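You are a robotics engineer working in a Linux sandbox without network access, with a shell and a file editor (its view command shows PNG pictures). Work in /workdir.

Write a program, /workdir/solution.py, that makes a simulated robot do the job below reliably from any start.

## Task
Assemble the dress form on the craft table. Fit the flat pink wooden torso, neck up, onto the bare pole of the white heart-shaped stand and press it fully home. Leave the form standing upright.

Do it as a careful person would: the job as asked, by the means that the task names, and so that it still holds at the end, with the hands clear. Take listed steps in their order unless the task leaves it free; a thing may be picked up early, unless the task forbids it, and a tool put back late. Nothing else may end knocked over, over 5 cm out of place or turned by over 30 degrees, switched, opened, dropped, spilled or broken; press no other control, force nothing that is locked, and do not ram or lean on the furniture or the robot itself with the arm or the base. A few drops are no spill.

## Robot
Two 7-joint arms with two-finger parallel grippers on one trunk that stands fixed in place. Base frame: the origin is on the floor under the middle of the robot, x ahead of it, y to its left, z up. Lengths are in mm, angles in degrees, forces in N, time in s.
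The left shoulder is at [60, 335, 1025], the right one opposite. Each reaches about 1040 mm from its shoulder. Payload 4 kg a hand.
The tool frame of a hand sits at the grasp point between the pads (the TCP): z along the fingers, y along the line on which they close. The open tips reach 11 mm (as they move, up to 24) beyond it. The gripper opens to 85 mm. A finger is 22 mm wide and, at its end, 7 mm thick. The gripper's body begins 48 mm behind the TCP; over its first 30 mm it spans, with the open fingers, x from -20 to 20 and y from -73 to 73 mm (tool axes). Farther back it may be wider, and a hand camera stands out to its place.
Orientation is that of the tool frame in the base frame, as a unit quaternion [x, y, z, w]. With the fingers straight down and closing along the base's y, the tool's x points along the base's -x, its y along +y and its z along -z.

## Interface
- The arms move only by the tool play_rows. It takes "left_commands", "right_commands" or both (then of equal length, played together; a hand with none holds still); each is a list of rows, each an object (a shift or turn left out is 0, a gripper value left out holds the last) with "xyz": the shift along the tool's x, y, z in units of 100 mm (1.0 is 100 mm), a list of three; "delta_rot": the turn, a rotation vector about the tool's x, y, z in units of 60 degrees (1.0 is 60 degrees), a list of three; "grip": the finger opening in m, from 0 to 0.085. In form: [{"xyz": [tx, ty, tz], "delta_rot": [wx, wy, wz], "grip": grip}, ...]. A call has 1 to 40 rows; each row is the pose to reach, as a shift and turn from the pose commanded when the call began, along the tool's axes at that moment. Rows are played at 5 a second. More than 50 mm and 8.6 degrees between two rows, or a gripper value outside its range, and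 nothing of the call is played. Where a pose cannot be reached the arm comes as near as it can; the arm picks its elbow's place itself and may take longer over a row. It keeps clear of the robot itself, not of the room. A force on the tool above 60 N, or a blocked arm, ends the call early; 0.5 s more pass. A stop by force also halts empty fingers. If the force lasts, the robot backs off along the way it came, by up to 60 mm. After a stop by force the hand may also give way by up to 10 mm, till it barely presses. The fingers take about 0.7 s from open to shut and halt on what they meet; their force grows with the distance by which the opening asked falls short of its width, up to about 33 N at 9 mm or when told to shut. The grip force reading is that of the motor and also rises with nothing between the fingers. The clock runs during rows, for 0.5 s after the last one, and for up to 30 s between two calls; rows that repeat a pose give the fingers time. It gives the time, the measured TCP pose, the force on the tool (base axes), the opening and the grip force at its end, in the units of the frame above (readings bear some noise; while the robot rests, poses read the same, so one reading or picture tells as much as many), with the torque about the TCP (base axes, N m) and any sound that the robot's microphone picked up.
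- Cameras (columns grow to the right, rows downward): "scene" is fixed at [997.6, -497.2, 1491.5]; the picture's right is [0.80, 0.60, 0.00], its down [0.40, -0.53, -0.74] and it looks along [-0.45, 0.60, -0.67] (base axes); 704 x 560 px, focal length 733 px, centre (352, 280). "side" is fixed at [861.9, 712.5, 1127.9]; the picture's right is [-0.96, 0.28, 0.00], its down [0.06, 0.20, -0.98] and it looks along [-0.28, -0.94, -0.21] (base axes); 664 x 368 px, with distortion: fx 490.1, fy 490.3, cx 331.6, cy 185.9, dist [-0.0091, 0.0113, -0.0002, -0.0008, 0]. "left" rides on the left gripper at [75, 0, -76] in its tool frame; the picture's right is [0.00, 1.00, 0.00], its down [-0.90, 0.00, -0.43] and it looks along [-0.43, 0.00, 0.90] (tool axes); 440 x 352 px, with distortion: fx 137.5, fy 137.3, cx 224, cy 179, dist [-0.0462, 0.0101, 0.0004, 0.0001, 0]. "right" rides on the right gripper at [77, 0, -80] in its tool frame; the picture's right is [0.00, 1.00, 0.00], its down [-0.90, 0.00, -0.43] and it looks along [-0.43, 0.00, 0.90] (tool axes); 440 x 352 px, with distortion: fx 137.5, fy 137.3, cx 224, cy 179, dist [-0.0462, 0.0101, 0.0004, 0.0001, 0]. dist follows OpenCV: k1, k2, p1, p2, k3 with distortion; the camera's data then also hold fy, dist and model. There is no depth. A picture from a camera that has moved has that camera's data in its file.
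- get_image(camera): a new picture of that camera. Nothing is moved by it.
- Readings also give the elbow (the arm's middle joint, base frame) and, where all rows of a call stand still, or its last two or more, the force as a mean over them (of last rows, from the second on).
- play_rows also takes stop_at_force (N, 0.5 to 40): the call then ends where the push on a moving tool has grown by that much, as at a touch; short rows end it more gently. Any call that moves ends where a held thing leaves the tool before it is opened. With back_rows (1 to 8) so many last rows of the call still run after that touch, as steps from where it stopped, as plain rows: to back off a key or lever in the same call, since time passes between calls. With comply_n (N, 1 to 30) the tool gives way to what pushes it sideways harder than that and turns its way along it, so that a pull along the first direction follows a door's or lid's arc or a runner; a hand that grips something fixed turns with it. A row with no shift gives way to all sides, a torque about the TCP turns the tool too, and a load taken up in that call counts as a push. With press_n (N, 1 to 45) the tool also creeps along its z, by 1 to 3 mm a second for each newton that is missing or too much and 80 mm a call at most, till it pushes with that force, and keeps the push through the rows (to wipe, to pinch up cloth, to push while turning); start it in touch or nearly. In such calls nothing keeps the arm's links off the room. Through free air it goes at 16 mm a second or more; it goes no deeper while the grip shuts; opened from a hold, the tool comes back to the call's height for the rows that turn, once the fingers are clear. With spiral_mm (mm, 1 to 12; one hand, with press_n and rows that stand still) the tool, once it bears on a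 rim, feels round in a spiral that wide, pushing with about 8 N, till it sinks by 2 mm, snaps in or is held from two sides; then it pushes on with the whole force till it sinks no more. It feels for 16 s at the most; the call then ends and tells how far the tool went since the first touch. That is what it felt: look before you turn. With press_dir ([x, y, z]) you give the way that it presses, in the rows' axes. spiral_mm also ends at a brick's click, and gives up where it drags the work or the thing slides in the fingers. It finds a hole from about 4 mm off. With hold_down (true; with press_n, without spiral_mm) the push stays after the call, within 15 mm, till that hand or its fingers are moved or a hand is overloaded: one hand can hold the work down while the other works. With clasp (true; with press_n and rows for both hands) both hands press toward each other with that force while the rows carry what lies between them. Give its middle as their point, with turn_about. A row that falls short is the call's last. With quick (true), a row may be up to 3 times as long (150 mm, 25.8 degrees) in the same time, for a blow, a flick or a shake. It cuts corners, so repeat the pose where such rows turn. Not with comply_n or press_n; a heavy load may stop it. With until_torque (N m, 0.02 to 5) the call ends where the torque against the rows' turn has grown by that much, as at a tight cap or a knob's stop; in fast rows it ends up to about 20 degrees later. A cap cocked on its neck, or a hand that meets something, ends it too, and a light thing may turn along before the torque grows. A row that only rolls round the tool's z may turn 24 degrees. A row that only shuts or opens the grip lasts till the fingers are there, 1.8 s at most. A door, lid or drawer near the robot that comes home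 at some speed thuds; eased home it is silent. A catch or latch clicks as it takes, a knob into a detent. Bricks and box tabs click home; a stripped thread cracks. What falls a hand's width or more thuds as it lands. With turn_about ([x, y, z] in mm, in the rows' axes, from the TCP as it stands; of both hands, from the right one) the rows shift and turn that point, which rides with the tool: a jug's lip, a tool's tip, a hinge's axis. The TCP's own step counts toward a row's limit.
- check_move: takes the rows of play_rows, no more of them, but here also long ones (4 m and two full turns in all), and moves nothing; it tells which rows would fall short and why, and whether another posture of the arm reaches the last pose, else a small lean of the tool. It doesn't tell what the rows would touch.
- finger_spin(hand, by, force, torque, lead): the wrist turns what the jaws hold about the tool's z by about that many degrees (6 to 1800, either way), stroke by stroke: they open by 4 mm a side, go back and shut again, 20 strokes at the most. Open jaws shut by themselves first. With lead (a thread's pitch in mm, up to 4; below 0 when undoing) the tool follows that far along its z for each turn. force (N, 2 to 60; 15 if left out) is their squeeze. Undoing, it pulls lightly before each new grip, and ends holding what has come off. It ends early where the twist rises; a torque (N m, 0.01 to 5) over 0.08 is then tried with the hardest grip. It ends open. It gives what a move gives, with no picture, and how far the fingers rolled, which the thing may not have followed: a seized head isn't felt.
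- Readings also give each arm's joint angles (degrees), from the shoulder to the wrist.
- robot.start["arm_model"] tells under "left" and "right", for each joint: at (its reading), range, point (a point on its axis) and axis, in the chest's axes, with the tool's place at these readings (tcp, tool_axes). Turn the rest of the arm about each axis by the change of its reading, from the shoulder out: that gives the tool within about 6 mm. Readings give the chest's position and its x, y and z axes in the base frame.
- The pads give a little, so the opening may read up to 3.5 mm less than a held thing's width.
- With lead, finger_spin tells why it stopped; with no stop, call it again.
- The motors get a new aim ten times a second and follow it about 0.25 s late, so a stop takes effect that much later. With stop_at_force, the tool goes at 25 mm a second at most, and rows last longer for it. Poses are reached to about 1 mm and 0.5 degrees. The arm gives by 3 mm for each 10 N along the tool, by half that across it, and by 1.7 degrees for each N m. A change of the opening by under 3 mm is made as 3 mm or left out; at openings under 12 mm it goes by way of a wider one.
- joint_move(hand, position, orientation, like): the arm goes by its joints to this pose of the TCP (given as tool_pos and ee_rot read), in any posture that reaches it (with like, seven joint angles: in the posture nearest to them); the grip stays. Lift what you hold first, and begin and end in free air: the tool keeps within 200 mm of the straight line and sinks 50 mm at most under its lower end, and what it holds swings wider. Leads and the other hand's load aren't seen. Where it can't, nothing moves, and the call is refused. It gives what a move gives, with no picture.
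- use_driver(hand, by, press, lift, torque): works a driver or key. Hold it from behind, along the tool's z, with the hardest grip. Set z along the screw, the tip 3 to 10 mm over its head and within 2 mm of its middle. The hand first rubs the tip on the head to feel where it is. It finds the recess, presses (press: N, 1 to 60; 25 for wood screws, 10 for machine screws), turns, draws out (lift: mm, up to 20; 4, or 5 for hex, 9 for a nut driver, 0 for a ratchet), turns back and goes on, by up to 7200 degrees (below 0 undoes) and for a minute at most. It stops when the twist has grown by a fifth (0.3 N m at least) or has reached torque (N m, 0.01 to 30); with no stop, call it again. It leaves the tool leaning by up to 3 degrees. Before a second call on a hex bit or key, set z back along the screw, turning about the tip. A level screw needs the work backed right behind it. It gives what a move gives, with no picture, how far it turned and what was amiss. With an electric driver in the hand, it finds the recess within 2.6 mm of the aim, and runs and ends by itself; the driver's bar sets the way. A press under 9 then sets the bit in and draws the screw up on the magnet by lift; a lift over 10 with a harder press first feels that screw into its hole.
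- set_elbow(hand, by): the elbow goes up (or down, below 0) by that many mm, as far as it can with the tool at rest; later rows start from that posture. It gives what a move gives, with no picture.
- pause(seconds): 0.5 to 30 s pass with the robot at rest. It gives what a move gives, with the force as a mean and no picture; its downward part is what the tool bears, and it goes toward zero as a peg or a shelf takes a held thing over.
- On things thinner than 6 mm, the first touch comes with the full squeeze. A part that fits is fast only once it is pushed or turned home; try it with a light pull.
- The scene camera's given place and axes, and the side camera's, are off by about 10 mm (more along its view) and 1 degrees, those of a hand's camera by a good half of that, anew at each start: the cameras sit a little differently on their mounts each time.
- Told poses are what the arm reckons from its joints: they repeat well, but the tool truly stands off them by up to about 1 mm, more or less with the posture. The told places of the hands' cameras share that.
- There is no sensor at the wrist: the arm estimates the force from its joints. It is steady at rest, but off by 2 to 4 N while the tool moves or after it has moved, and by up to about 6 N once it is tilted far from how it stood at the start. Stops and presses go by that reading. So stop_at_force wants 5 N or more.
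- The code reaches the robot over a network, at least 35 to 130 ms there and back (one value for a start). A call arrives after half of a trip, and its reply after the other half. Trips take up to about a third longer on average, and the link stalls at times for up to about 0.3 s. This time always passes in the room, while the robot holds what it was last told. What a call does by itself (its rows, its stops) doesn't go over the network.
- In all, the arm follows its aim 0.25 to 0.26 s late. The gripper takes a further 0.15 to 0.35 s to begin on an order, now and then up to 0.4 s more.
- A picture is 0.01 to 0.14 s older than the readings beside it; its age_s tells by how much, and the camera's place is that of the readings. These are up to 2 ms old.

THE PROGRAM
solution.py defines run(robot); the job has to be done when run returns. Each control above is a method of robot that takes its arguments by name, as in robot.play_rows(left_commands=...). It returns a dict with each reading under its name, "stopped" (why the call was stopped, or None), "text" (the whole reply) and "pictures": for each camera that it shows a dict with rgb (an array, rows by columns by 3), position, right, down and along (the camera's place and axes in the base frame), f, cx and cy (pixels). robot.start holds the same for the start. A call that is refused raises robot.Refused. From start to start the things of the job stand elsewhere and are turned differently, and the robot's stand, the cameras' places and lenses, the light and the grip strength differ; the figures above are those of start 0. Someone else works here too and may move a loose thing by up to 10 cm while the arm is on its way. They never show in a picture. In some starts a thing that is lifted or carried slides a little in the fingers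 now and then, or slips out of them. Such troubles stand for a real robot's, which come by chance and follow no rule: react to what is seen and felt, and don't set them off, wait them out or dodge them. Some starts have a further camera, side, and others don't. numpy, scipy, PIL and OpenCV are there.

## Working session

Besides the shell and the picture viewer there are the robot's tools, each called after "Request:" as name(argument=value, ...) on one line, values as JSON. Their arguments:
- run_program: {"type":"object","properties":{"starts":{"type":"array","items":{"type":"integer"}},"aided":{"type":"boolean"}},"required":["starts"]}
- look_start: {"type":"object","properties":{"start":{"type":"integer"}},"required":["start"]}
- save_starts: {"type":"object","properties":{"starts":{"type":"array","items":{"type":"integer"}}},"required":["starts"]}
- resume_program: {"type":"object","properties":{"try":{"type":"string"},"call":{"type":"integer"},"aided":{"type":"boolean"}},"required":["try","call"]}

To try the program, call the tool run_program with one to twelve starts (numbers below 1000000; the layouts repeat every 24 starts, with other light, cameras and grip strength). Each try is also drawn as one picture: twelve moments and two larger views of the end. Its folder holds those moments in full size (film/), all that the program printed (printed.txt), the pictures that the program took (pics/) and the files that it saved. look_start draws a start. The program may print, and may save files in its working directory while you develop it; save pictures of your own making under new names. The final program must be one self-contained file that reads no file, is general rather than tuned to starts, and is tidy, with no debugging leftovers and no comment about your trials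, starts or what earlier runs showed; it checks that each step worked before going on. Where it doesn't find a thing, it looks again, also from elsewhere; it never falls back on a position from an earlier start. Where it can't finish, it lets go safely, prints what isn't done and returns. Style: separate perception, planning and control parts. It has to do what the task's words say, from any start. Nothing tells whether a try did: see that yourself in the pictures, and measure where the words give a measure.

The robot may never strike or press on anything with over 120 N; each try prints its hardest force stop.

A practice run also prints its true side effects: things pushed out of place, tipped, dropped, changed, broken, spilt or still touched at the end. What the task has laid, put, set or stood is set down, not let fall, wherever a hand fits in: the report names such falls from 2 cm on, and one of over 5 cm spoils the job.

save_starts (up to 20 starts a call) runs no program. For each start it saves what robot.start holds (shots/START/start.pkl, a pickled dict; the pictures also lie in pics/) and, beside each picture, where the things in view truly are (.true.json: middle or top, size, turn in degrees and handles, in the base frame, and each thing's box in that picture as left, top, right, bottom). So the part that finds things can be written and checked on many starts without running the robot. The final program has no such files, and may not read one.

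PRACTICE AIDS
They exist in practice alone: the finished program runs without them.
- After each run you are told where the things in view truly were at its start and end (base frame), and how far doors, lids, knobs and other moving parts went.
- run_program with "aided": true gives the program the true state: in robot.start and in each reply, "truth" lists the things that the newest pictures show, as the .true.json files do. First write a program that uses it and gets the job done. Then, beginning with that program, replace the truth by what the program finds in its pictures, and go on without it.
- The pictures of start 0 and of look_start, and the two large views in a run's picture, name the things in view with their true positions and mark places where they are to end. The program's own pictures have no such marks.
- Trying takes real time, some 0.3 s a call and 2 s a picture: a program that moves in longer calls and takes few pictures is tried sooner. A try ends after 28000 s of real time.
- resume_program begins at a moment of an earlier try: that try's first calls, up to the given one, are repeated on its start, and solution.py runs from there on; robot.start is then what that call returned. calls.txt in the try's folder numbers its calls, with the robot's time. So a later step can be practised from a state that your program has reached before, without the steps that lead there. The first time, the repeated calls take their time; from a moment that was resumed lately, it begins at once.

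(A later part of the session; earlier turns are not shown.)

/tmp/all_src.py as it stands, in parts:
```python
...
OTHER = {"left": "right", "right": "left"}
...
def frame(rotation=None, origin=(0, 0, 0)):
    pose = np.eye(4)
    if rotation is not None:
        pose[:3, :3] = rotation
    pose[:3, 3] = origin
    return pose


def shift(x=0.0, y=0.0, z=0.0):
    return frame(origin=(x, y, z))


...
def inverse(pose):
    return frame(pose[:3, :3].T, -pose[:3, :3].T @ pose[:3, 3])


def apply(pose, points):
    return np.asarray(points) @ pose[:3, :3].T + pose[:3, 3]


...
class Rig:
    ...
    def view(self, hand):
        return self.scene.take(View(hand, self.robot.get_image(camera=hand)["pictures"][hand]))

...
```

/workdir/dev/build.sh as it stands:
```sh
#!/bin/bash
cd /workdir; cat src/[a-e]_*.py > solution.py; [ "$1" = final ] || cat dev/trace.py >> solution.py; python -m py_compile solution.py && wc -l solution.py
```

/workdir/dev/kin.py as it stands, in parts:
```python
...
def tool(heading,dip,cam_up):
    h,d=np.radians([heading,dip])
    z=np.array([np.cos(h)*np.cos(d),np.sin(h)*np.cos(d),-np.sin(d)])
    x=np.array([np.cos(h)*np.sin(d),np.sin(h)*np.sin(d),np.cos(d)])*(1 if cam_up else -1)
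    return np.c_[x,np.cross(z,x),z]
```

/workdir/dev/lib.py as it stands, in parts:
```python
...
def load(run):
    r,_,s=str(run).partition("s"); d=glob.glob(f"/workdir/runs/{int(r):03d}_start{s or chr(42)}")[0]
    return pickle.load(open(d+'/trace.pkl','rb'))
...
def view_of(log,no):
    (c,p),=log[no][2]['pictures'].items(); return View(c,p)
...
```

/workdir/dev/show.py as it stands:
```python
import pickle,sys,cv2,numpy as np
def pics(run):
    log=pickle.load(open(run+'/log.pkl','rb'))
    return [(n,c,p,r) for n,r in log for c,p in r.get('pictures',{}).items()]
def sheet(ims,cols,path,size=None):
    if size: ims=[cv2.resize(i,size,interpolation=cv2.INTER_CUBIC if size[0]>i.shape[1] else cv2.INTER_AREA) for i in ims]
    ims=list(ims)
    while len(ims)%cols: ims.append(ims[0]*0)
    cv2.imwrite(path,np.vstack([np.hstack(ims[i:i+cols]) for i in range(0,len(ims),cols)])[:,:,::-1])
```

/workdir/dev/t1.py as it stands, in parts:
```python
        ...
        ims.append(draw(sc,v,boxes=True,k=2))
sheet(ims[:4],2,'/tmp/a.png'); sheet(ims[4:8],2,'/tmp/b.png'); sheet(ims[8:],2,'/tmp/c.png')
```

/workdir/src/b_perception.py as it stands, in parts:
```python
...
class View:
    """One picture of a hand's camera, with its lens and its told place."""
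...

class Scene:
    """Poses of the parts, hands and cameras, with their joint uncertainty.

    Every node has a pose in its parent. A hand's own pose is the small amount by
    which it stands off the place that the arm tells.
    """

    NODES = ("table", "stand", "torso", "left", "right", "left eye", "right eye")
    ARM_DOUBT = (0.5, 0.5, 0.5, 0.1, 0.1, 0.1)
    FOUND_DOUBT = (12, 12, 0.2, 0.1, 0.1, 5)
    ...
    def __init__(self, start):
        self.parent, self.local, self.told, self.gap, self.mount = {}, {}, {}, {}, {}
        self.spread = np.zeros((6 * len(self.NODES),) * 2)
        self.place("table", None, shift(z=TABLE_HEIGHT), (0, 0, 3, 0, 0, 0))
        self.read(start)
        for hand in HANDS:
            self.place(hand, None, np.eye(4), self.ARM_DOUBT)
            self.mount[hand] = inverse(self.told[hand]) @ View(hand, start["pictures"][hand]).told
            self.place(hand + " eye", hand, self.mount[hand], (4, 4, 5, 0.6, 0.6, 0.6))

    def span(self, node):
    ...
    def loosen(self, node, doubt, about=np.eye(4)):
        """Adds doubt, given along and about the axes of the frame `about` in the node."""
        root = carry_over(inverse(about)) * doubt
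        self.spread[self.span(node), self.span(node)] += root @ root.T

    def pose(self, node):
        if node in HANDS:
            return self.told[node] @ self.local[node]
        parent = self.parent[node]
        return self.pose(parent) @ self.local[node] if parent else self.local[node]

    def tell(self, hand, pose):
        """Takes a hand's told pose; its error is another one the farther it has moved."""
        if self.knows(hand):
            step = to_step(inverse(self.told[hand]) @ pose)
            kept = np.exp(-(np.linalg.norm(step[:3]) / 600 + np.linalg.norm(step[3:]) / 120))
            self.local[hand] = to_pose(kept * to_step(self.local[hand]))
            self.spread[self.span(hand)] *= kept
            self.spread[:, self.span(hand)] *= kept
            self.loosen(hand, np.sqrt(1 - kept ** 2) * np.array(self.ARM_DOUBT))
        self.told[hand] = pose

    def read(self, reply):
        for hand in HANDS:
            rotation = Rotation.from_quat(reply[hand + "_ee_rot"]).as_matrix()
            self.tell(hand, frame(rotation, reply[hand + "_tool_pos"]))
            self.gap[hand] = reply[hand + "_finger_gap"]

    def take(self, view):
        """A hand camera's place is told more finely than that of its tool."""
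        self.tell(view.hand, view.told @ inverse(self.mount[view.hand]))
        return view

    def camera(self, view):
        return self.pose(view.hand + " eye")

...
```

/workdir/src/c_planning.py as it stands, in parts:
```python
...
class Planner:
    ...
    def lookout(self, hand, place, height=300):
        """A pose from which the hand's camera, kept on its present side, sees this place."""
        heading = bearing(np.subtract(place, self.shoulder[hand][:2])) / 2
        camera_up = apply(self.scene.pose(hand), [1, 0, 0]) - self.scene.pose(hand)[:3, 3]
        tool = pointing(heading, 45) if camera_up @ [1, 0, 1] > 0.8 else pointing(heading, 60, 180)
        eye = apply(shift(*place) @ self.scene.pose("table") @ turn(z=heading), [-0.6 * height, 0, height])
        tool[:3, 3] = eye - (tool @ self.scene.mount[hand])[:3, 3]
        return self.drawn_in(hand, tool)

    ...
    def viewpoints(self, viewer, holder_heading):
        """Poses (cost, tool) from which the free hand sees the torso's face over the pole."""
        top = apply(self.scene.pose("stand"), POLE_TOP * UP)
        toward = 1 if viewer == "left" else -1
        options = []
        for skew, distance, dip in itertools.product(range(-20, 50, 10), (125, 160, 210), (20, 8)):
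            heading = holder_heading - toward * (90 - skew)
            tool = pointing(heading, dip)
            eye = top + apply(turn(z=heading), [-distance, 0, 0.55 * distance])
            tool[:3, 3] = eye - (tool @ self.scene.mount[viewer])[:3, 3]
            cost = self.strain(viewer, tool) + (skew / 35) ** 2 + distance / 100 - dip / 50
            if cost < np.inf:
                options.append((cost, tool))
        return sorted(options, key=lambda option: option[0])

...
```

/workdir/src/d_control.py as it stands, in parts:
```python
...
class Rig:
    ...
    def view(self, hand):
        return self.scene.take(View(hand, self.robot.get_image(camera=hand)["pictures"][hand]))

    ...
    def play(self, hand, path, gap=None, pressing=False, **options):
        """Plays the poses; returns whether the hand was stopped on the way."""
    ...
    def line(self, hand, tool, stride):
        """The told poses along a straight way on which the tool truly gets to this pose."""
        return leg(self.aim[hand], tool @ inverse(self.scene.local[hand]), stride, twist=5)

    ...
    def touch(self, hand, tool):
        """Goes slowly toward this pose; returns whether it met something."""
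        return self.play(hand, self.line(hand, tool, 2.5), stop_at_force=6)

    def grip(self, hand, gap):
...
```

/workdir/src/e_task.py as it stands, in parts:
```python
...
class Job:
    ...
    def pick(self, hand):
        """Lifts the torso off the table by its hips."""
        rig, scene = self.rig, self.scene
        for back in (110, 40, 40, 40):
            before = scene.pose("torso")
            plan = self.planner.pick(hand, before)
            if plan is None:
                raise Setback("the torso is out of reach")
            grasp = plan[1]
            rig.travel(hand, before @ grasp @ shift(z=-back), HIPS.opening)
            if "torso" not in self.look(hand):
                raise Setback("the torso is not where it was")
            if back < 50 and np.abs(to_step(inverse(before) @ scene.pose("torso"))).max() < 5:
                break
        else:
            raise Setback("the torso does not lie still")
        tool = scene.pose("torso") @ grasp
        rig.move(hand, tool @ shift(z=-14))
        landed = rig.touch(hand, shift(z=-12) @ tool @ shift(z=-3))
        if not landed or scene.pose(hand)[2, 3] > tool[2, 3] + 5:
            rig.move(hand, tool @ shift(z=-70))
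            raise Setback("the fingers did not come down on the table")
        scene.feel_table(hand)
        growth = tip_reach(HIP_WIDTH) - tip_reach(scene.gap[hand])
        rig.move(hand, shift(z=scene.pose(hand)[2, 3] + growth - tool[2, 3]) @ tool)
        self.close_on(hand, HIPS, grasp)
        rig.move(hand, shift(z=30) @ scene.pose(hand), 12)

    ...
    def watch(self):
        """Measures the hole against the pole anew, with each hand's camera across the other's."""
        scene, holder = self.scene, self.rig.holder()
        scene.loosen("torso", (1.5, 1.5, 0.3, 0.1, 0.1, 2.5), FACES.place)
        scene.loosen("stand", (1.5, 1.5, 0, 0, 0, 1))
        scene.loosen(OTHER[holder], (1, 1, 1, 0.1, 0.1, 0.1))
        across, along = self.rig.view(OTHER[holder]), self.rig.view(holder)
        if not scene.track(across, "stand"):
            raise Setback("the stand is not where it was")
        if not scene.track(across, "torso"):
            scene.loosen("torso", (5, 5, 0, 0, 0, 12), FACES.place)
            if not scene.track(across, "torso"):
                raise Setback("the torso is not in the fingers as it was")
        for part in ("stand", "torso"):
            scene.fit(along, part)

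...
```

```bash
cd /workdir/dev; grep -B5 -A2 "SETBACK pick" ../runs/019_start1/printed.txt | grep -v truth | head -24 | cut -c1-170; echo; grep -n -A48 ">> put_back" ../runs/019_start3/printed.txt | grep -v "truth heart" | tail -52 | cut -c1-200
```

```text
      fit 6 #16 left stand 0.88 [842.83 -82.83 759.83] yaw 58.1 moved [-0.01  0.01  0.12  0.01 -0.01  0.18] table table 759.8
      fit 7 #16 left torso 1.00 [825.47 179.74 765.99] yaw 89.5 moved [-0.02  0.02  0.23 -0.   -0.    0.03] table table 760.0
   #17 t27.1 play_ left x3 [853.6, 179.1, 799.8] F [-0.2, -0.8, 0.1] gap 64.3 0.0 q [16, 71, 18, 32, -15, 58, -7]  
   #18 t29.9 play_ left x11 [857.8, 178.7, 780.3] F [-0.9, 0.9, 2.7] gap 64.3 1.5 q [16, 73, 18, 31, -15, 57, -7]  
   #19 t31.7 play_ left x6 [833.9, 179.9, 848.6] F [0.5, -0.1, -1.3] gap 64.3 0.0 q [18, 64, 20, 39, -17, 58, -5]  
<< SETBACK pick the fingers did not come down on the table
<< SETBACK fetch the fingers did not come down on the table
Setback: the fingers did not come down on the table
--
      fit 188 #299 left stand 0.90 [843.27 -83.13 759.74] yaw 58.4 moved [-0.08 -0.09 -0.02 -0.01 -0.01 -0.16] table table 759.7
      fit 189 #299 left torso 1.00 [753.5  119.28 765.67] yaw 91.4 moved [-0.01 -0.11  0.    0.    0.01 -0.04] table table 759.7
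   #300 t319.9 play_ left x3 [784.6, 120.3, 797.6] F [-2.0, 0.7, 1.5] gap 64.3 0.0 q [24, 66, 18, 44, -14, 57, -14]  
   #301 t322.7 play_ left x11 [787.3, 120.4, 779.8] F [-3.5, 2.3, 3.5] gap 64.3 1.2 q [24, 67, 18, 45, -14, 55, -14]  
   #302 t324.5 play_ left x6 [770.1, 119.3, 850.0] F [0.5, -2.1, -0.3] gap 64.3 0.1 q [25, 60, 18, 48, -13, 60, -13]  
<< SETBACK pick the fingers did not come down on the table
<< SETBACK fetch the fingers did not come down on the table
Setback: the fingers did not come down on the table
--
      fit 718 #1103 left stand 0.93 [842.66 -84.3  759.63] yaw 58.0 moved [-0.07 -0.1  -0.   -0.   -0.01 -0.1 ] table table 759.6
      fit 719 #1103 left torso 1.00 [752.74 125.36 765.58] yaw 81.2 moved [-0.1  -0.1   0.05  0.02  0.   -0.05] table table 759.6
   #1104 t1147.5 play_ left x3 [782.8, 120.7, 797.9] F [-1.0, 2.3, -0.2] gap 64.3 0.1 q [15, 64, -4, 46, 7, 55, -11]  
   #1105 t1150.3 play_ left x11 [785.7, 120.1, 779.8] F [-3.1, 1.9, 3.5] gap 64.3 1.3 q [15, 66, -4, 46, 7, 53, -11]  
   #1106 t1152.1 play_ left x6 [768.1, 122.0, 849.7] F [1.1, 0.3, -1.0] gap 64.3 0.1 q [16, 59, -4, 49, 7, 57, -12]  
<< SETBACK pick the fingers did not come down on the table

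772-   #306 t338.0 play_ right x19 [669.4, 89.1, 865.3] F [-5.8, -0.6, -0.5] gap 48.4 0.1 q [70, 110, 88, 105, -14, -82, 168]  
773-   #307 t339.2 play_ right x3 [664.7, 111.7, 851.6] F [-5.5, 0.5, -0.4] gap 48.4 0.1 q [72, 116, 90, 100, -24, -78, 175]  
774->> pick ['left'] t339.2
775-   #309 t343.4 play_ left x16 [761.4, 123.5, 891.2] F [0.3, 1.5, 1.1] gap 64.4 0.0 q [20, 60, 11, 37, -9, 74, -7]  
777-        truth pink  [743.0, 125.0, 766.0] -97.0 90
778-      fit 186 #310 left stand 0.93 [ 833.78 -147.1   759.55] yaw -3.4 moved [-0.16 -0.2   0.16 -0.02  0.01 -0.01] table table 759.5
779-      fit 187 #310 left torso 1.00 [744.46 124.06 765.3 ] yaw 82.9 moved [-0.05 -0.32 -0.12 -0.02 -0.01 -0.13] table table 759.4
780-   #312 t344.7 play_ left x3 [772.8, 120.6, 822.2] F [0.9, 1.5, 0.5] gap 64.4 0.0 q [20, 66, 11, 38, -9, 67, -6]  
782-        truth pink  [743.0, 125.0, 766.0] -97.0 90
--
822:>> put_back [] t378.0
823->> lay_down ['left'] t378.0
824-   #341 t379.7 play_ left x5 [767.1, 180.8, 806.7] F [0.2, -0.3, 1.2] gap 47.6 27.9 q [14, 63, 4, 47, -3, 61, 8]  
825-   #342 t382.8 play_ left x12 [768.1, 180.0, 783.4] F [1.4, 2.3, 2.5] gap 47.6 27.6 q [14, 64, 4, 47, -3, 59, 7]  stopped in row 12 (left hand): the force on the tool changed by as much as was ask
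826-   #343 t384.1 play_ left x2 [767.2, 180.2, 783.3] F [1.1, 2.1, 0.6] gap 64.4 0.0 q [14, 64, 4, 48, -3, 58, 7] thud, thud 
827-   #344 t386.1 play_ left x7 [753.0, 181.9, 862.1] F [0.8, 1.7, 0.8] gap 64.4 0.0 q [14, 57, 4, 48, -2, 65, 7]  
828->> fetch [] t386.1
829->> survey [] t386.1
830-   #346 t390.0 play_ left x15 [625.0, 189.3, 949.1] F [0.2, 2.0, -1.1] gap 85.2 0.0 q [34, 24, 22, 118, 8, -4, -20]  
832-      fit 194 #347 left stand 0.97 [ 833.93 -147.38  759.38] yaw -3.4 moved [ 0.14  0.12  0.03 -0.    0.01  0.01] table table 759.2
833-      spot left torso [(702.0, -182.0, 0.08), (1042.0, -308.0, 0.16), (1052.0, -150.0, -0.1), (686.0, -116.0, 0.07)]
834-      fit 196 #347 left torso 0.40 [1042.   -308.34  765.23] yaw 180.0 moved [0. 0. 0. 0. 0. 0.] table table 759.2
835-      check: right hand would fall short: row 11, 12, 13, 14, 15 (row 11: joint 6, 7 at its end (1 is at the shoulder); short by 20.0 mm and 5.0 degrees; another posture of the arm reaches the las
836-      check: right hand would fall short: row 14, 15, 16, 17, 18, 19, 20, 21, 22 (row 14: joint 6, 7 at its end (1 is at the shoulder); short by 13.0 mm and 3.0 degrees; another posture of the arm
837-      check: right hand would fall short: row 13, 14, 15, 16, 17, 18, 19, 20, 21, 22, 23, 24, 25 (row 13: joint 3, 6 at its end (1 is at the shoulder); short by 6.0 mm and 2.0 degrees; another pos
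838-      check: right hand would fall short: row 14, 15, 16, 17, 18, 19, 20, 21, 22, 23, 24, 25, 26, 27, 28 (row 14: joint 6, 7 at its end (1 is at the shoulder); short by 22.0 mm and 7.0 degrees; an
839-      check: right hand would fall short: row 13, 14, 15, 16, 17, 18, 19, 20, 21, 22, 23, 24, 25, 26, 27, 28, 29, 30, 31 (row 13: joint 3, 6 at its end (1 is at the shoulder); short by 8.0 mm and 
840-   #354 t395.5 play_ right x18 [661.9, -9.5, 889.4] F [-3.4, 1.5, -2.4] gap 85.2 0.1 q [61, 81, 77, 115, 24, -90, 83]  
841-   #355 t399.8 play_ right x18 [635.6, -133.1, 929.6] F [-1.9, -0.9, -2.6] gap 85.2 0.0 q [56, 39, 56, 122, 50, -38, -15]  
842-   #356 t402.3 play_ right x10 [622.0, -190.2, 948.5] F [-1.3, -1.7, -2.3] gap 85.2 0.0 q [45, 26, 35, 119, 47, -8, -61]  
844-      fit 198 #357 right stand 0.94 [ 833.97 -147.66  759.37] yaw -3.4 moved [ 0.06 -0.28 -0.01  0.02  0.    0.04] table table 759.2
845-      spot right torso [(1044.0, -326.0, 0.15), (850.0, -137.0, -0.11), (1040.0, -156.0, -0.27), (630.0, -260.0, -0.12), (620.0, 102.0, -0.15)]
846-      fit 199 #357 right torso 0.51 [1044.   -325.66  765.22] yaw 0.0 moved [0. 0. 0. 0. 0. 0.] table table 759.2
847-   #359 t405.2 play_ left x7 [785.3, 149.4, 949.2] F [-0.4, 2.3, -2.2] gap 85.2 0.1 q [23, 40, 10, 85, 8, 11, -19]  
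849-      fit 200 #360 left stand 0.96 [ 834.   -147.65  759.38] yaw -3.4 moved [ 0.03  0.01  0.01 -0.    0.01 -0.01] table table 759.2
850-      spot left torso [(1056.0, -150.0, -0.11), (1048.0, -314.0, 0.19)]
851-      fit 201 #360 left torso 0.52 [1048.   -313.66  765.24] yaw 0.0 moved [0. 0. 0. 0. 0. 0.] table table 759.2
852-   #362 t408.1 play_ right x7 [782.9, -152.2, 947.7] F [-1.9, -1.7, -2.3] gap 85.2 0.0 q [12, 41, -9, 84, 50, 16, -54]  
854-      fit 202 #363 right stand 0.95 [ 834.02 -147.77  759.38] yaw -3.4 moved [ 0.02 -0.12 -0.    0.02  0.01 -0.01] table table 759.2
855-      spot right torso [(1044.0, -156.0, -0.25), (1050.0, -326.0, 0.15), (858.0, -126.0, -0.22)]
856-      fit 203 #363 right torso 0.56 [1050.   -325.66  765.24] yaw 0.0 moved [0. 0. 0. 0. 0. 0.] table table 759.2
857-   #365 t411.3 play_ left x9 [516.1, 165.4, 949.3] F [-0.2, 2.3, -1.3] gap 85.2 0.1 q [66, 17, 46, 134, 0, -10, -18]  
859-      fit 204 #366 left stand 0.95 [ 834.   -147.76  759.37] yaw -3.4 moved [-0.02  0.01 -0.01 -0.   -0.   -0.01] table table 759.2
860-      spot left torso [(1036.0, -312.0, 0.13), (1066.0, -116.0, -0.12), (1038.0, -156.0, -0.18), (814.0, -135.0, -0.06)]
861-      fit 205 #366 left torso 0.38 [1036.   -312.34  765.23] yaw 180.0 moved [0. 0. 0. 0. 0. 0.] table table 759.2
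862-   #368 t414.6 play_ right x9 [513.0, -168.7, 947.2] F [-3.4, -1.4, -2.6] gap 85.2 0.0 q [76, 21, 61, 135, 36, -13, -54]  
864-      fit 206 #369 right stand 0.95 [ 833.99 -147.79  759.35] yaw -3.4 moved [-0.01 -0.03 -0.02  0.   -0.    0.03] table table 759.2
865-      spot right torso [(1040.0, -324.0, 0.14), (846.0, -141.0, -0.12), (1044.0, -156.0, -0.24), (812.0, -139.0, -0.12), (1064.0, -188.0, -0.18)]
866-      fit 207 #369 right torso 0.46 [1040.   -324.34  765.21] yaw 180.0 moved [0. 0. 0. 0. 0. 0.] table table 759.2
867-   #371 t418.0 play_ left x9 [674.1, 392.8, 948.5] F [-0.3, 1.9, -2.3] gap 85.2 0.0 q [-12, 27, -5, 111, 33, -3, -28]  
869-      fit 208 #372 left stand 1.00 [ 834.07 -147.78  759.33] yaw -3.3 moved [ 0.08  0.01 -0.02 -0.02  0.01  0.02] table table 759.2
870-      spot left torso [(1042.0, -138.0, -0.13), (1063.0, -158.0, -0.07)]
```

```bash
cd /workdir/dev; sed -n 782,822p ../runs/019_start3/printed.txt | grep -v "truth heart" | cut -c1-200;  cat > v.py <<'E'
from lib import *
log,fits=load('19s3')
nos=[i for i in range(312,341) if log[i][0]=='get_image']
print(nos)
ims=[]
for i in nos[1:7]:
    v=view_of(log,i); im=v.rgb.astype('u1').copy(); cv2.putText(im,f'#{i} {v.hand}',(5,18),0,.55,(255,255,255),2); ims.append(im)
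while len(ims)<6: ims.append(0*ims[0])
cv2.imwrite('/tmp/a.png',np.vstack([np.hstack(ims[:3]),np.hstack(ims[3:6])])[...,::-1])
E
python v.py
```

```text
        truth pink  [743.0, 125.0, 766.0] -97.0 90
      fit 188 #313 left stand 0.93 [ 833.88 -147.16  759.49] yaw -3.3 moved [ 0.02 -0.03  0.02  0.    0.    0.02] table table 759.4
      fit 189 #313 left torso 1.00 [744.48 123.97 765.35] yaw 82.8 moved [-0.21 -0.    0.04  0.   -0.   -0.08] table table 759.4
   #314 t346.0 play_ left x3 [777.2, 119.5, 797.8] F [0.3, 0.6, 0.9] gap 64.4 0.1 q [20, 68, 11, 37, -9, 65, -6]  
   #315 t349.0 play_ left x11 [779.3, 119.6, 778.6] F [0.5, 2.1, 1.8] gap 64.4 0.1 q [20, 70, 10, 37, -9, 64, -6]  stopped in row 11 (left hand): the force on the tool changed by as much as was asked;
   #316 t350.0 play_ left x2 [779.8, 119.3, 782.5] F [-0.1, 1.8, 0.9] gap 64.4 0.0 q [20, 70, 11, 36, -9, 65, -7]  
   #317 t352.0 play_ left x2 [779.3, 119.2, 782.3] F [0.3, 1.1, 0.3] gap 47.6 27.4 q [20, 70, 11, 36, -9, 65, -7]  
   #318 t353.6 play_ left x5 [779.3, 119.3, 812.1] F [0.5, 1.7, -1.3] gap 47.6 27.5 q [20, 68, 11, 35, -9, 68, -7]  
>> pass_over [] t353.6
   #319 t356.4 play_ left x11 [713.2, 139.5, 1049.7] F [1.5, 1.4, -0.6] gap 47.6 27.5 q [20, 50, 10, 30, -7, 91, -7]  
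   #320 t357.7 joint left x0 [719.7, 181.8, 1049.9] F [0.4, 0.6, -0.4] gap 47.6 28.3 q [14, 48, 4, 34, -4, 88, 4]  
   #321 t360.2 play_ left x10 [767.9, 170.8, 869.1] F [0.0, 0.8, -0.7] gap 47.6 27.9 q [14, 60, 4, 42, -4, 68, 5]  
        truth pink  [749.0, 177.0, 820.0] -105.0 146
      fit 190 #322 left stand 0.93 [ 833.74 -147.36  759.38] yaw -3.4 moved [-0.13 -0.12 -0.   -0.01  0.01  0.01] table table 759.2
   #324 t361.4 play_ right x2 [690.6, 141.5, 851.4] F [-4.6, 0.6, -0.7] gap 48.4 0.0 q [70, 116, 93, 93, -24, -71, 175]  
        truth pink  [748.0, 177.0, 820.0] -105.0 146
      fit 191 #325 right torso 0.63 [734.19 175.38 848.18] yaw 81.9 moved [ 2.28 -1.28 -2.84 -0.19  1.09  7.18] left table 759.2
   #326 t363.2 play_ right x6 [721.5, 173.3, 848.1] F [-6.8, 0.0, -0.2] gap 48.4 0.2 q [62, 116, 100, 80, -24, -71, 175]  
   #327 t364.9 play_ right x2 [721.8, 173.0, 848.1] F [-5.4, 0.5, -0.9] gap 0.0 23.3 q [62, 116, 101, 80, -24, -71, 175]  
   #328 t366.7 play_ right x2 [721.8, 173.1, 848.2] F [-5.9, 0.5, -0.6] gap 48.4 0.1 q [62, 116, 101, 80, -24, -71, 175]  
   #329 t368.5 play_ right x6 [684.1, 114.8, 848.8] F [-3.7, 1.1, -0.4] gap 48.4 0.0 q [64, 120, 99, 93, -27, -82, 171]  
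<< SETBACK pass_over the fingers did not close on the torso
Setback: the fingers did not close on the torso
>> pass_over [] t368.5
   #331 t369.7 play_ left x3 [767.2, 170.7, 871.5] F [1.2, 1.2, -0.4] gap 47.6 28.0 q [13, 60, 3, 41, -3, 70, 11]  
        truth pink  [749.0, 180.0, 823.0] -113.0 146
      fit 192 #332 left stand 0.95 [ 833.77 -147.49  759.36] yaw -3.4 moved [-0.03 -0.1  -0.02 -0.   -0.   -0.05] table table 759.2
   #334 t370.8 play_ right x2 [689.9, 141.2, 851.8] F [-2.2, -0.3, -2.6] gap 48.4 0.0 q [70, 117, 95, 93, -25, -71, 174]  
        truth pink  [749.0, 180.0, 823.0] -113.0 146
      fit 193 #335 right torso 0.65 [733.8  173.09 849.38] yaw 85.8 moved [ 3.54 -0.28 -1.3  -0.1   0.79 10.85] left table 759.2
   #336 t372.9 play_ right x6 [722.2, 169.4, 850.1] F [-8.1, -1.3, -0.5] gap 48.4 0.0 q [58, 116, 102, 77, -27, -75, 175]  
   #337 t374.5 play_ right x2 [722.6, 169.9, 849.8] F [-5.6, -0.3, -1.8] gap 0.0 19.9 q [58, 116, 102, 77, -27, -75, 175]  
   #338 t376.2 play_ right x2 [722.7, 170.2, 850.1] F [-6.1, 0.4, -0.9] gap 48.4 0.0 q [58, 116, 102, 77, -27, -75, 175]  
   #339 t378.0 play_ right x6 [688.8, 109.2, 850.2] F [-4.8, 1.6, -0.4] gap 48.4 0.0 q [59, 120, 100, 90, -29, -86, 171]  
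<< SETBACK pass_over the fingers did not close on the torso
Setback: the fingers did not close on the torso
>> put_back [] t378.0
[313, 322, 325, 332, 335]
```

View /tmp/a.png

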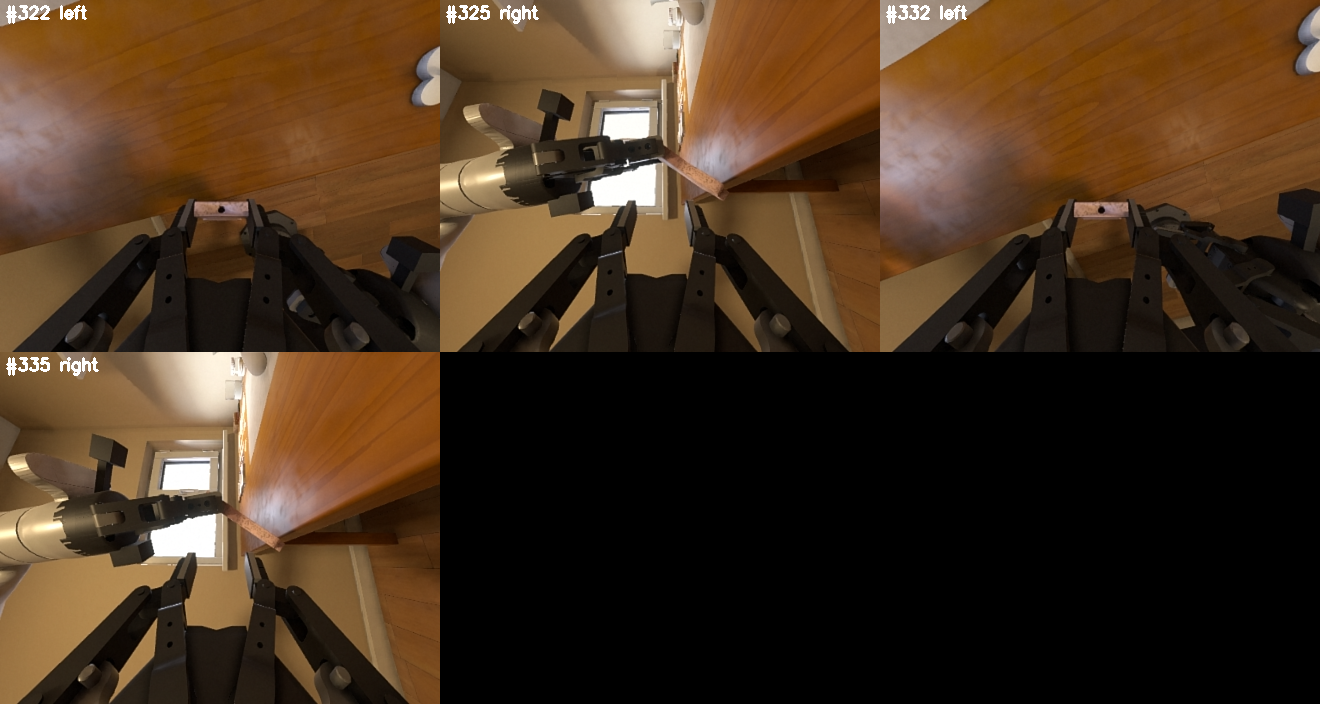

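```bash
cd /workdir; python - <<'E'
import pickle,glob,numpy as np
from scipy.spatial.transform import Rotation as R
out=[]
for d in sorted(glob.glob('shots/*/start.pkl'),key=lambda p:int(p.split('/')[1])):
    s=pickle.load(open(d,'rb')); row=[int(d.split('/')[1])]
    for h in('left','right'):
        row+=list(R.from_quat(s[h+'_ee_rot']).inv().apply(np.array(s['pictures'][h]['position'])-s[h+'_tool_pos']))
    out.append(row)
o=np.array(out); np.set_printoptions(precision=1,suppress=True); print(o[:,1:].min(0),o[:,1:].max(0),o[:,1:].std(0)); print(o[np.abs(o[:,1:]-[77,0,-80]*2).max(1)>2.2])
E
python - <<'E'
p='/workdir/src/b_perception.py'; s=open(p).read()
s=s.replace('''class Scene:
''','''class Mount:
    """Where a hand's camera is told to ride, and the steady offset of the tool's reading.

    Both add up to the camera's told place; they come apart as the hand turns.
    """

    PRIOR, DOUBT, READING_NOISE = (77, 0, -80, 0, 0, 0), (2, 0.3, 2, 1, 1, 1), 0.2

    def __init__(self, tool, camera):
        self.rotation = tool[:3, :3].T @ camera[:3, :3]
        self.information = np.diag(1 / np.square(self.DOUBT))
        self.pull = self.information @ self.PRIOR
        self.add(tool, camera)

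    def add(self, tool, camera):
        effect = np.hstack([tool[:3, :3], np.eye(3)]) / self.READING_NOISE
        self.information = self.information + effect.T @ effect
        self.pull = self.pull + effect.T @ (camera - tool)[:3, 3] / self.READING_NOISE
        place, offset = np.split(np.linalg.solve(self.information, self.pull), 2)
        self.pose, self.offset = frame(self.rotation, place), shift(*offset)


class Scene:
''')
s=s.replace('''            self.mount[hand] = inverse(self.told[hand]) @ View(hand, start["pictures"][hand]).told
            self.place(hand + " eye", hand, self.mount[hand], (4, 4, 5, 0.6, 0.6, 0.6))
''','''            self.mount[hand] = Mount(self.told[hand], View(hand, start["pictures"][hand]).told)
            self.place(hand + " eye", hand, self.mount[hand].pose, (4, 4, 5, 0.6, 0.6, 0.6))
''')
s=s.replace('''            return self.told[node] @ self.local[node]
''','''            return self.mount[node].offset @ self.told[node] @ self.local[node]
''')
s=s.replace('''    def tell(self, hand, pose):
''','''    def as_told(self, hand, tool):
        """The pose that the arm would tell with its tool truly at this pose."""
        return inverse(self.mount[hand].offset) @ tool @ inverse(self.local[hand])

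    def tell(self, hand, pose):
''')
s=s.replace('''        self.tell(view.hand, view.told @ inverse(self.mount[view.hand]))
        return view
''','''        mount, eye = self.mount[view.hand], view.hand + " eye"
        seat = inverse(mount.pose) @ self.local[eye]
        mount.add(self.told[view.hand], view.told)
        self.local[eye] = mount.pose @ seat
        self.tell(view.hand, inverse(mount.offset) @ view.told @ inverse(mount.pose))
        return view
''')
open(p,'w').write(s)

p='/workdir/src/c_planning.py'; s=open(p).read()
s=s.replace('self.scene.mount[hand])','self.scene.mount[hand].pose)').replace('self.scene.mount[viewer])','self.scene.mount[viewer].pose)')
s=s.replace('''itertools.product(range(-20, 50, 10), (125, 160, 210), (20, 8)):''','''itertools.product(range(-20, 50, 5), (105, 135, 170, 210), (20, 8)):''')
s=s.replace('[-distance, 0, 0.55 * distance]','[-distance, 0, 0.7 * distance]').replace('(skew / 35) ** 2 + distance / 100','abs(skew) / 15 + distance / 100')
open(p,'w').write(s)

p='/workdir/src/d_control.py'; s=open(p).read()
s=s.replace('tool @ inverse(self.scene.local[hand])','self.scene.as_told(hand, tool)')
s=s.replace('''        """Goes slowly toward this pose; returns whether it met something."""
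        return self.play(hand, self.line(hand, tool, 2.5), stop_at_force=6)
''','''        """Goes slowly toward this pose until it meets something."""
        self.play(hand, self.line(hand, tool, 2.5), pressing=True, stop_at_force=6)
''')
open(p,'w').write(s)

p='/workdir/src/e_task.py'; s=open(p).read()
s=s.replace('''        landed = rig.touch(hand, shift(z=-12) @ tool @ shift(z=-3))
        if not landed or scene.pose(hand)[2, 3] > tool[2, 3] + 5:
''','''        rig.touch(hand, shift(z=-12) @ tool @ shift(z=-3))
        if not -11 < scene.pose(hand)[2, 3] - tool[2, 3] < 3:
''')
s=s.replace('''        scene.loosen(OTHER[holder], (1, 1, 1, 0.1, 0.1, 0.1))
''','''        scene.place(OTHER[holder], None, np.eye(4), (1, 1, 1, 0.3, 0.3, 0.3))
''')
open(p,'w').write(s)
E
dev/build.sh
```

```text
[ 74.3  -1.6 -80.8  75.3  -1.5 -79.8] [ 78.9   1.6 -76.2  78.4   1.3 -78.4] [1.1 1.  0.9 1.  0.8 0.3]
[[  0.   74.3  -1.3 -76.2  78.   -0.4 -79.5]
 [  6.   74.3  -1.1 -76.9  78.2  -0.9 -79.4]]
1362 solution.py
```

Request:
run_program(starts=[1,3,4,5], aided=true)

```text
start 1: the program crashed; ended at 85 s after 64 calls; force stops 0; side effects: none; picture: runs/020_start1/film.png
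truly, at the start (base frame, mm): heart-shaped stand middle [845.0, -83.0, 812.0], turned 59.0 degrees
truly, at the end (base frame, mm): heart-shaped stand middle [845.0, -83.0, 812.0], turned 59.0 degrees; pink torso middle [843.0, -82.0, 909.0], turned -142.0 degrees; white paper rose middle [1056.0, -31.0, 772.0], turned 135.0 degrees; white paper rose middle [1055.0, -79.0, 772.0], turned -127.0 degrees; green rose tray middle [1080.0, -55.0, 767.0], turned -90.0 degrees; white paper rose middle [1105.0, -31.0, 772.0], turned -171.0 degrees; white paper rose middle [1104.0, -79.0, 772.0], turned -9.0 degrees; small craft tongs middle [1132.0, -130.0, 766.0], turned 0.0 degrees
truly, parts that move: glue gun switch slides from 0 (shut) to 7 (open) mm: -0 at the start, -0 to -0 on the way, -0 at the end; glue gun trigger turns from 0 (shut) to 20 (open) degrees: -0 at the start, -0 to -0 on the way, -0 at the end; glue stick in the gun slides from 0 (shut) to 52 (open) mm: 0 at the start, 0 to 0 on the way, 0 at the end
w 37.8 moved [ 0.13 -0.13  0.02 -0.05  0.02  0.05] right table 760.8
      WATCH off [ 0.18 -0.1  -8.4 ] in torso xz [0.04 0.19] grasp [-5.58 65.44] dip 22.4
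>> press ['right', 20.0] t70.3
   #56 t73.0 play_ right x9 [838.5, -85.3, 918.3] F [1.6, -2.0, 10.9] gap 12.0 39.0 q [-24, 100, -105, 81, -52, -39, -27]  
        hole-pole [  0.2   -0.29 -12.22] tilt 0.7
   #57 t74.4 play_ right x4 [838.4, -85.4, 917.2] F [1.3, -1.5, 14.3] gap 12.0 38.9 q [-24, 101, -105, 82, -51, -38, -27] snap 
        hole-pole [  0.38  -0.3  -13.29] tilt 0.9
   #58 t75.8 play_ right x4 [838.8, -85.1, 917.5] F [2.4, -0.5, 3.3] gap 12.0 39.3 q [-24, 100, -105, 81, -52, -39, -27]  
        hole-pole [  0.21  -0.12 -13.04] tilt 0.5
   #59 t77.4 play_ right x2 [838.8, -85.1, 917.6] F [1.2, -1.2, 2.6] gap 48.5 0.0 q [-24, 100, -105, 81, -52, -39, -27]  
   #60 t79.6 play_ right x8 [787.3, -124.7, 944.2] F [1.8, -0.5, 0.8] gap 48.5 0.0 q [-31, 99, -106, 94, -52, -44, -31]  
>> inspect [] t79.6
        truth heart [845.0, -83.0, 812.0] 59.0 0
        truth pink  [843.0, -82.0, 909.0] -142.0 0
      fit 29 #61 left stand 0.88 [843.53 -81.78 760.95] yaw 59.0 moved [ 0.03 -0.02  0.01 -0.   -0.    0.03] table table 760.8
      fit 30 #61 left torso 0.93 [843.45 -82.72 908.33] yaw 37.7 moved [-0.41 -0.97  0.51  0.25 -0.23  0.14] stand table 760.8
        truth heart [845.0, -83.0, 812.0] 59.0 0
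        truth pink  [843.0, -82.0, 909.0] -142.0 0
      fit 31 #62 right stand 0.90 [843.5  -81.82 760.94] yaw 58.8 moved [ 0.    0.06  0.01 -0.    0.01 -0.16] table table 760.8
      fit 32 #62 right torso 0.91 [843.48 -82.78 908.58] yaw 37.8 moved [0.   0.26 0.07 0.03 0.15 0.02] stand table 760.8
>> withdraw [] t79.6
   #63 t82.8 play_ left x8 [755.5, 27.4, 908.4] F [3.2, 0.7, -2.2] gap 85.2 0.0 q [-24, 74, -62, 89, 34, -8, 36]  
   #64 t85.0 play_ right x8 [721.0, -175.6, 1017.3] F [1.5, -0.8, 1.3] gap 48.5 0.1 q [-40, 93, -112, 105, -60, -51, -33]  
The dress form is assembled.
END t 85.0 calls 64
Traceback (most recent call last):
  File "solution.py", line 1362, in run
    pickle.dump((_T.log, _fits), open('trace.pkl', 'wb'))
    ~~~~~~~~~~~^^^^^^^^^^^^^^^^^^^^^^^^^^^^^^^^^^^^^^^^^^
_pickle.PicklingError: Can't pickle <class '<run_path>.Mount'>: import of module '<run_path>' failed

start 3: the program crashed; ended at 144 s after 101 calls; force stops 0; side effects: none; picture: runs/020_start3/film.png
truly, at the start (base frame, mm): heart-shaped stand middle [833.0, -148.0, 812.0], turned -3.0 degrees
truly, at the end (base frame, mm): heart-shaped stand middle [786.0, -231.0, 812.0], turned -13.0 degrees; pink torso middle [786.0, -229.0, 909.0], turned -152.0 degrees; white paper rose middle [1056.0, -131.0, 772.0], turned 135.0 degrees; white paper rose middle [1055.0, -179.0, 772.0], turned -127.0 degrees; green rose tray middle [1080.0, -155.0, 767.0], turned -90.0 degrees; white paper rose middle [1105.0, -131.0, 772.0], turned -171.0 degrees; white paper rose middle [1104.0, -179.0, 772.0], turned -9.0 degrees; small craft tongs middle [1132.0, -230.0, 766.0], turned 0.0 degrees
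truly, parts that move: glue gun trigger turns from 0 (shut) to 20 (open) degrees: -0 at the start, -0 to -0 on the way, -0 at the end
1] right table 760.2
      WATCH off [ 0.02  0.23 -9.06] in torso xz [ 0.15 -0.19] grasp [-6.61 66.41] dip 21.2
>> press ['right', 20.0] t129.9
   #93 t132.5 play_ right x9 [783.1, -230.0, 918.6] F [-2.5, 0.3, 10.0] gap 12.0 27.3 q [-43, 80, -76, 101, -23, -27, -82]  
        hole-pole [  1.49   0.76 -12.31] tilt 0.8
   #94 t133.9 play_ right x4 [783.4, -229.8, 917.6] F [-2.0, -0.4, 13.3] gap 12.0 27.8 q [-43, 81, -77, 101, -23, -27, -82] snap 
        hole-pole [  2.05   1.14 -13.27] tilt 1.0
   #95 t135.2 play_ right x4 [783.0, -230.2, 918.1] F [-2.1, -0.5, 2.1] gap 12.0 27.8 q [-43, 80, -76, 101, -24, -27, -82]  
        hole-pole [  0.71   0.57 -12.88] tilt 0.2
   #96 t136.8 play_ right x2 [783.0, -230.1, 917.8] F [-2.8, 0.7, -0.7] gap 48.0 0.1 q [-42, 79, -76, 100, -25, -26, -82]  
   #97 t139.0 play_ right x8 [725.4, -260.0, 943.7] F [-3.5, 0.5, -1.6] gap 48.0 0.1 q [-51, 75, -78, 111, -26, -28, -84]  
>> inspect [] t139.0
        truth heart [786.0, -231.0, 812.0] -13.0 0
        truth pink  [786.0, -229.0, 909.0] -152.0 0
      fit 48 #98 left stand 0.95 [ 787.79 -228.99  760.27] yaw -12.8 moved [-0.09 -0.08  0.01  0.   -0.   -0.01] table table 760.2
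      fit 49 #98 left torso 0.84 [ 787.51 -229.81  908.36] yaw 27.4 moved [-0.55 -0.26  0.11  0.43 -0.53  0.03] stand table 760.2
        truth heart [786.0, -231.0, 812.0] -13.0 0
        truth pink  [786.0, -229.0, 909.0] -152.0 0
      fit 50 #99 right stand 0.90 [ 787.77 -229.03  760.27] yaw -12.7 moved [ 0.   -0.02 -0.   -0.    0.    0.06] table table 760.2
      fit 51 #99 right torso 0.91 [ 787.48 -229.73  908.42] yaw 27.7 moved [-0.01  0.04 -0.05 -0.05  0.26 -0.02] stand table 760.2
>> withdraw [] t139.0
   #100 t141.3 play_ left x8 [718.5, -104.3, 907.6] F [0.8, 0.8, -0.7] gap 85.2 0.0 q [-11, 76, -63, 82, 39, -4, 32]  
   #101 t143.5 play_ right x8 [651.5, -299.4, 1017.2] F [-4.2, 1.6, -2.7] gap 48.0 0.0 q [-64, 63, -84, 120, -33, -22, -86]  
The dress form is assembled.
END t 143.5 calls 101
Traceback (most recent call last):
  File "solution.py", line 1362, in run
    pickle.dump((_T.log, _fits), open('trace.pkl', 'wb'))
    ~~~~~~~~~~~^^^^^^^^^^^^^^^^^^^^^^^^^^^^^^^^^^^^^^^^^^
_pickle.PicklingError: Can't pickle <class '<run_path>.Mount'>: import of module '<run_path>' failed

start 4: the program crashed; ended at 92 s after 72 calls; force stops 0; side effects: none; picture: runs/020_start4/film.png
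truly, at the start (base frame, mm): heart-shaped stand middle [934.0, -27.0, 812.0], turned -124.0 degrees
truly, at the end (base frame, mm): heart-shaped stand middle [963.0, 31.0, 812.0], turned -116.0 degrees; pink torso middle [965.0, 30.0, 909.0], turned -148.0 degrees; white paper rose middle [1056.0, -81.0, 772.0], turned 135.0 degrees; white paper rose middle [1055.0, -129.0, 772.0], turned -127.0 degrees; white paper rose middle [1105.0, -81.0, 772.0], turned -171.0 degrees; green rose tray middle [1080.0, -105.0, 767.0], turned -90.0 degrees; pearl-trimmed dress form middle [1233.0, 161.0, 872.0], turned -102.0 degrees; white paper rose middle [1104.0, -129.0, 772.0], turned -9.0 degrees; peach-rose dress form middle [1211.0, 249.0, 779.0], turned -83.0 degrees; pink paper rose middle [1180.0, -80.0, 772.0], turned 18.0 degrees; kraft paper sheet middle [1246.0, 240.0, 761.0], its own corners [[1036.0, 477.0, 760.0], [1035.0, -12.0, 760.0], [1456.0, -12.0, 760.0], [1457.0, 476.0, 760.0]], 100% lying open; small craft tongs middle [1132.0, -180.0, 766.0], turned 0.0 degrees; pink paper rose middle [1180.0, -130.0, 772.0], turned -136.0 degrees; pink rose tray middle [1205.0, -105.0, 767.0], turned -90.0 degrees; pink paper rose middle [1229.0, -81.0, 772.0], turned -88.0 degrees
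truly, parts that move: glue gun switch slides from 0 (shut) to 7 (open) mm: -0 at the start, -0 to -0 on the way, -0 at the end; glue gun trigger turns from 0 (shut) to 20 (open) degrees: -0 at the start, -0 to -0 on the way, -0 at the end
dip 24.2
>> press ['right', 20.0] t76.2
   #63 t78.9 play_ right x10 [963.1, 30.8, 920.7] F [-1.5, 0.1, 6.9] gap 12.0 25.6 q [19, 72, 4, 38, -74, 15, -103]  
        hole-pole [  0.96   0.17 -11.29] tilt 0.2
   #64 t80.3 play_ right x4 [963.6, 31.3, 920.2] F [-1.8, -0.4, 9.3] gap 12.0 26.2 q [18, 72, 3, 38, -75, 15, -102]  
        hole-pole [  1.82   0.78 -11.77] tilt 0.5
   #65 t81.6 play_ right x4 [964.5, 31.5, 919.3] F [-1.9, 0.4, 10.3] gap 12.0 26.0 q [18, 73, 1, 38, -76, 14, -100] snap 
        hole-pole [  3.09   1.15 -12.64] tilt 0.8
   #66 t83.4 play_ right x6 [963.4, 30.4, 919.8] F [0.8, 1.2, -0.2] gap 12.0 25.5 q [19, 72, 5, 37, -74, 16, -105]  
        hole-pole [  0.87  -0.34 -12.21] tilt 0.3
   #67 t84.9 play_ right x2 [962.4, 30.0, 919.7] F [-0.6, 1.0, -0.3] gap 48.0 0.1 q [19, 72, 4, 38, -74, 16, -105]  
   #68 t87.1 play_ right x8 [908.1, -4.3, 948.5] F [-0.3, 1.1, -1.0] gap 48.0 0.2 q [12, 60, -10, 61, -111, 11, -55]  
>> inspect [] t87.1
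        truth heart [963.0, 31.0, 812.0] -116.0 0
        truth pink  [965.0, 30.0, 909.0] -148.0 0
      fit 34 #69 left stand 0.73 [966.61  32.49 760.77] yaw -114.8 moved [ 0.18 -0.11  0.04  0.01  0.    0.02] table table 760.7
      fit 35 #69 left torso 0.95 [966.52  31.98 908.85] yaw 32.0 moved [-0.9  -0.26 -0.22  0.6   0.17 -0.54] stand table 760.7
        truth heart [963.0, 31.0, 812.0] -116.0 0
        truth pink  [965.0, 30.0, 909.0] -148.0 0
      fit 36 #70 right stand 0.93 [966.47  32.53 760.79] yaw -114.8 moved [ 0.03 -0.08 -0.    0.01  0.   -0.04] table table 760.7
      fit 37 #70 right torso 0.82 [966.19  32.28 908.88] yaw 31.9 moved [-0.01  0.02 -0.04 -0.36 -0.11  0.03] stand table 760.8
>> withdraw [] t87.1
   #71 t89.4 play_ left x8 [880.1, 146.5, 906.8] F [-1.5, 2.9, -0.3] gap 85.3 0.2 q [-27, 87, -78, 56, 20, 26, 66]  
   #72 t91.5 play_ right x8 [838.8, -47.7, 1025.3] F [1.0, 0.1, -1.6] gap 48.0 0.1 q [10, 45, -7, 79, -117, 15, -51]  
The dress form is assembled.
END t 91.5 calls 72
Traceback (most recent call last):
  File "solution.py", line 1362, in run
    pickle.dump((_T.log, _fits), open('trace.pkl', 'wb'))
    ~~~~~~~~~~~^^^^^^^^^^^^^^^^^^^^^^^^^^^^^^^^^^^^^^^^^^
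_pickle.PicklingError: Can't pickle <class '<run_path>.Mount'>: import of module '<run_path>' failed

start 5: the program crashed; ended at 140 s after 108 calls; force stops 0; side effects: none; picture: runs/020_start5/film.png
truly, at the start (base frame, mm): heart-shaped stand middle [836.0, 4.0, 812.0], turned -118.0 degrees; pink torso middle [723.0, 80.0, 766.0], turned -90.0 degrees
truly, at the end (base frame, mm): heart-shaped stand middle [834.0, 2.0, 812.0], turned -118.0 degrees; pink torso middle [836.0, 1.0, 909.0], turned -137.0 degrees; white paper rose middle [956.0, -131.0, 772.0], turned 135.0 degrees; white paper rose middle [955.0, -179.0, 772.0], turned -127.0 degrees; green rose tray middle [980.0, -155.0, 767.0], turned -90.0 degrees; white paper rose middle [1005.0, -130.0, 772.0], turned -171.0 degrees; white paper rose middle [1004.0, -179.0, 772.0], turned -9.0 degrees; pearl-trimmed dress form middle [1133.0, 111.0, 872.0], turned -102.0 degrees; peach-rose dress form middle [1111.0, 199.0, 779.0], turned -83.0 degrees; small craft tongs middle [1032.0, -230.0, 766.0], turned 0.0 degrees; pink paper rose middle [1080.0, -130.0, 772.0], turned 18.0 degrees; kraft paper sheet middle [1146.0, 190.0, 761.0], its own corners [[936.0, 427.0, 760.0], [935.0, -62.0, 760.0], [1356.0, -62.0, 760.0], [1357.0, 426.0, 760.0]], 100% lying open; pink paper rose middle [1080.0, -180.0, 772.0], turned -136.0 degrees
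truly, parts that move: glue gun trigger turns from 0 (shut) to 20 (open) degrees: -0 at the start, -0 to -0 on the way, -0 at the end; glue gun switch slides from 0 (shut) to 7 (open) mm: -0 at the start, -0 to -0 on the way, -0 at the end
p 12.0 28.0 q [-15, 86, -87, 72, -67, -27, -30]  
        hole-pole [  1.13   0.52 -10.97] tilt 0.8
   #101 t129.0 play_ right x4 [837.5, 3.6, 922.1] F [1.5, -0.1, 12.3] gap 12.0 27.8 q [-15, 87, -87, 72, -66, -26, -31] snap 
        hole-pole [  1.85   1.81 -12.44] tilt 1.2
   #102 t130.6 play_ right x5 [836.4, 2.6, 922.1] F [0.1, -0.3, 0.5] gap 12.0 27.9 q [-15, 86, -87, 72, -68, -27, -30]  
        hole-pole [ -0.17   0.44 -12.48] tilt 0.4
   #103 t132.1 play_ right x2 [836.7, 2.4, 922.3] F [-0.9, -0.6, 0.2] gap 48.1 0.0 q [-15, 86, -86, 72, -69, -27, -30]  
   #104 t134.2 play_ right x8 [791.0, -40.5, 953.2] F [-0.9, -1.6, -0.1] gap 48.1 0.0 q [-24, 83, -89, 85, -65, -31, -36]  
>> inspect [] t134.2
        truth heart [834.0, 2.0, 812.0] -118.0 0
        truth pink  [836.0, 1.0, 909.0] -137.0 0
      fit 41 #105 left stand 0.39 [838.99   3.61 760.73] yaw -117.8 moved [0. 0. 0. 0. 0. 0.] table table 760.5
      spot left stand [(837.0, 3.0, -0.19), (960.0, -350.0, 0.21), (770.0, -35.0, -0.55), (932.0, -67.0, 0.22), (869.0, 75.0, -0.04)]
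      fit 42 #105 left stand 0.84 [836.76   2.34 760.56] yaw -118.4 moved [ 1.32 -0.06  0.04  0.    0.01  1.63] table table 760.5
      fit 43 #105 left torso 0.94 [836.58   2.07 909.73] yaw 42.2 moved [-0.45  0.82 -0.11  0.16 -0.51 -0.17] stand table 760.6
        truth heart [834.0, 2.0, 812.0] -118.0 0
        truth pink  [836.0, 1.0, 909.0] -137.0 0
      fit 44 #106 right stand 0.86 [836.9    2.33 760.67] yaw -117.8 moved [-0.09  0.22  0.09  0.02 -0.01  0.52] table table 760.6
      fit 45 #106 right torso 0.94 [836.54   2.22 909.52] yaw 43.1 moved [ 0.02 -0.18  0.19 -0.4   0.78  0.09] stand table 760.6
>> withdraw [] t134.2
   #107 t137.5 play_ left x8 [741.5, 105.0, 907.8] F [2.4, -0.2, 0.9] gap 85.1 0.1 q [-16, 56, -28, 99, 59, -35, -12]  
   #108 t139.7 play_ right x8 [732.1, -96.5, 1032.6] F [-1.4, -2.2, -1.1] gap 48.1 0.2 q [-34, 74, -95, 96, -75, -35, -35]  
The dress form is assembled.
END t 139.7 calls 108
Traceback (most recent call last):
  File "solution.py", line 1362, in run
    pickle.dump((_T.log, _fits), open('trace.pkl', 'wb'))
    ~~~~~~~~~~~^^^^^^^^^^^^^^^^^^^^^^^^^^^^^^^^^^^^^^^^^^
_pickle.PicklingError: Can't pickle <class '<run_path>.Mount'>: import of module '<run_path>' failed
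```

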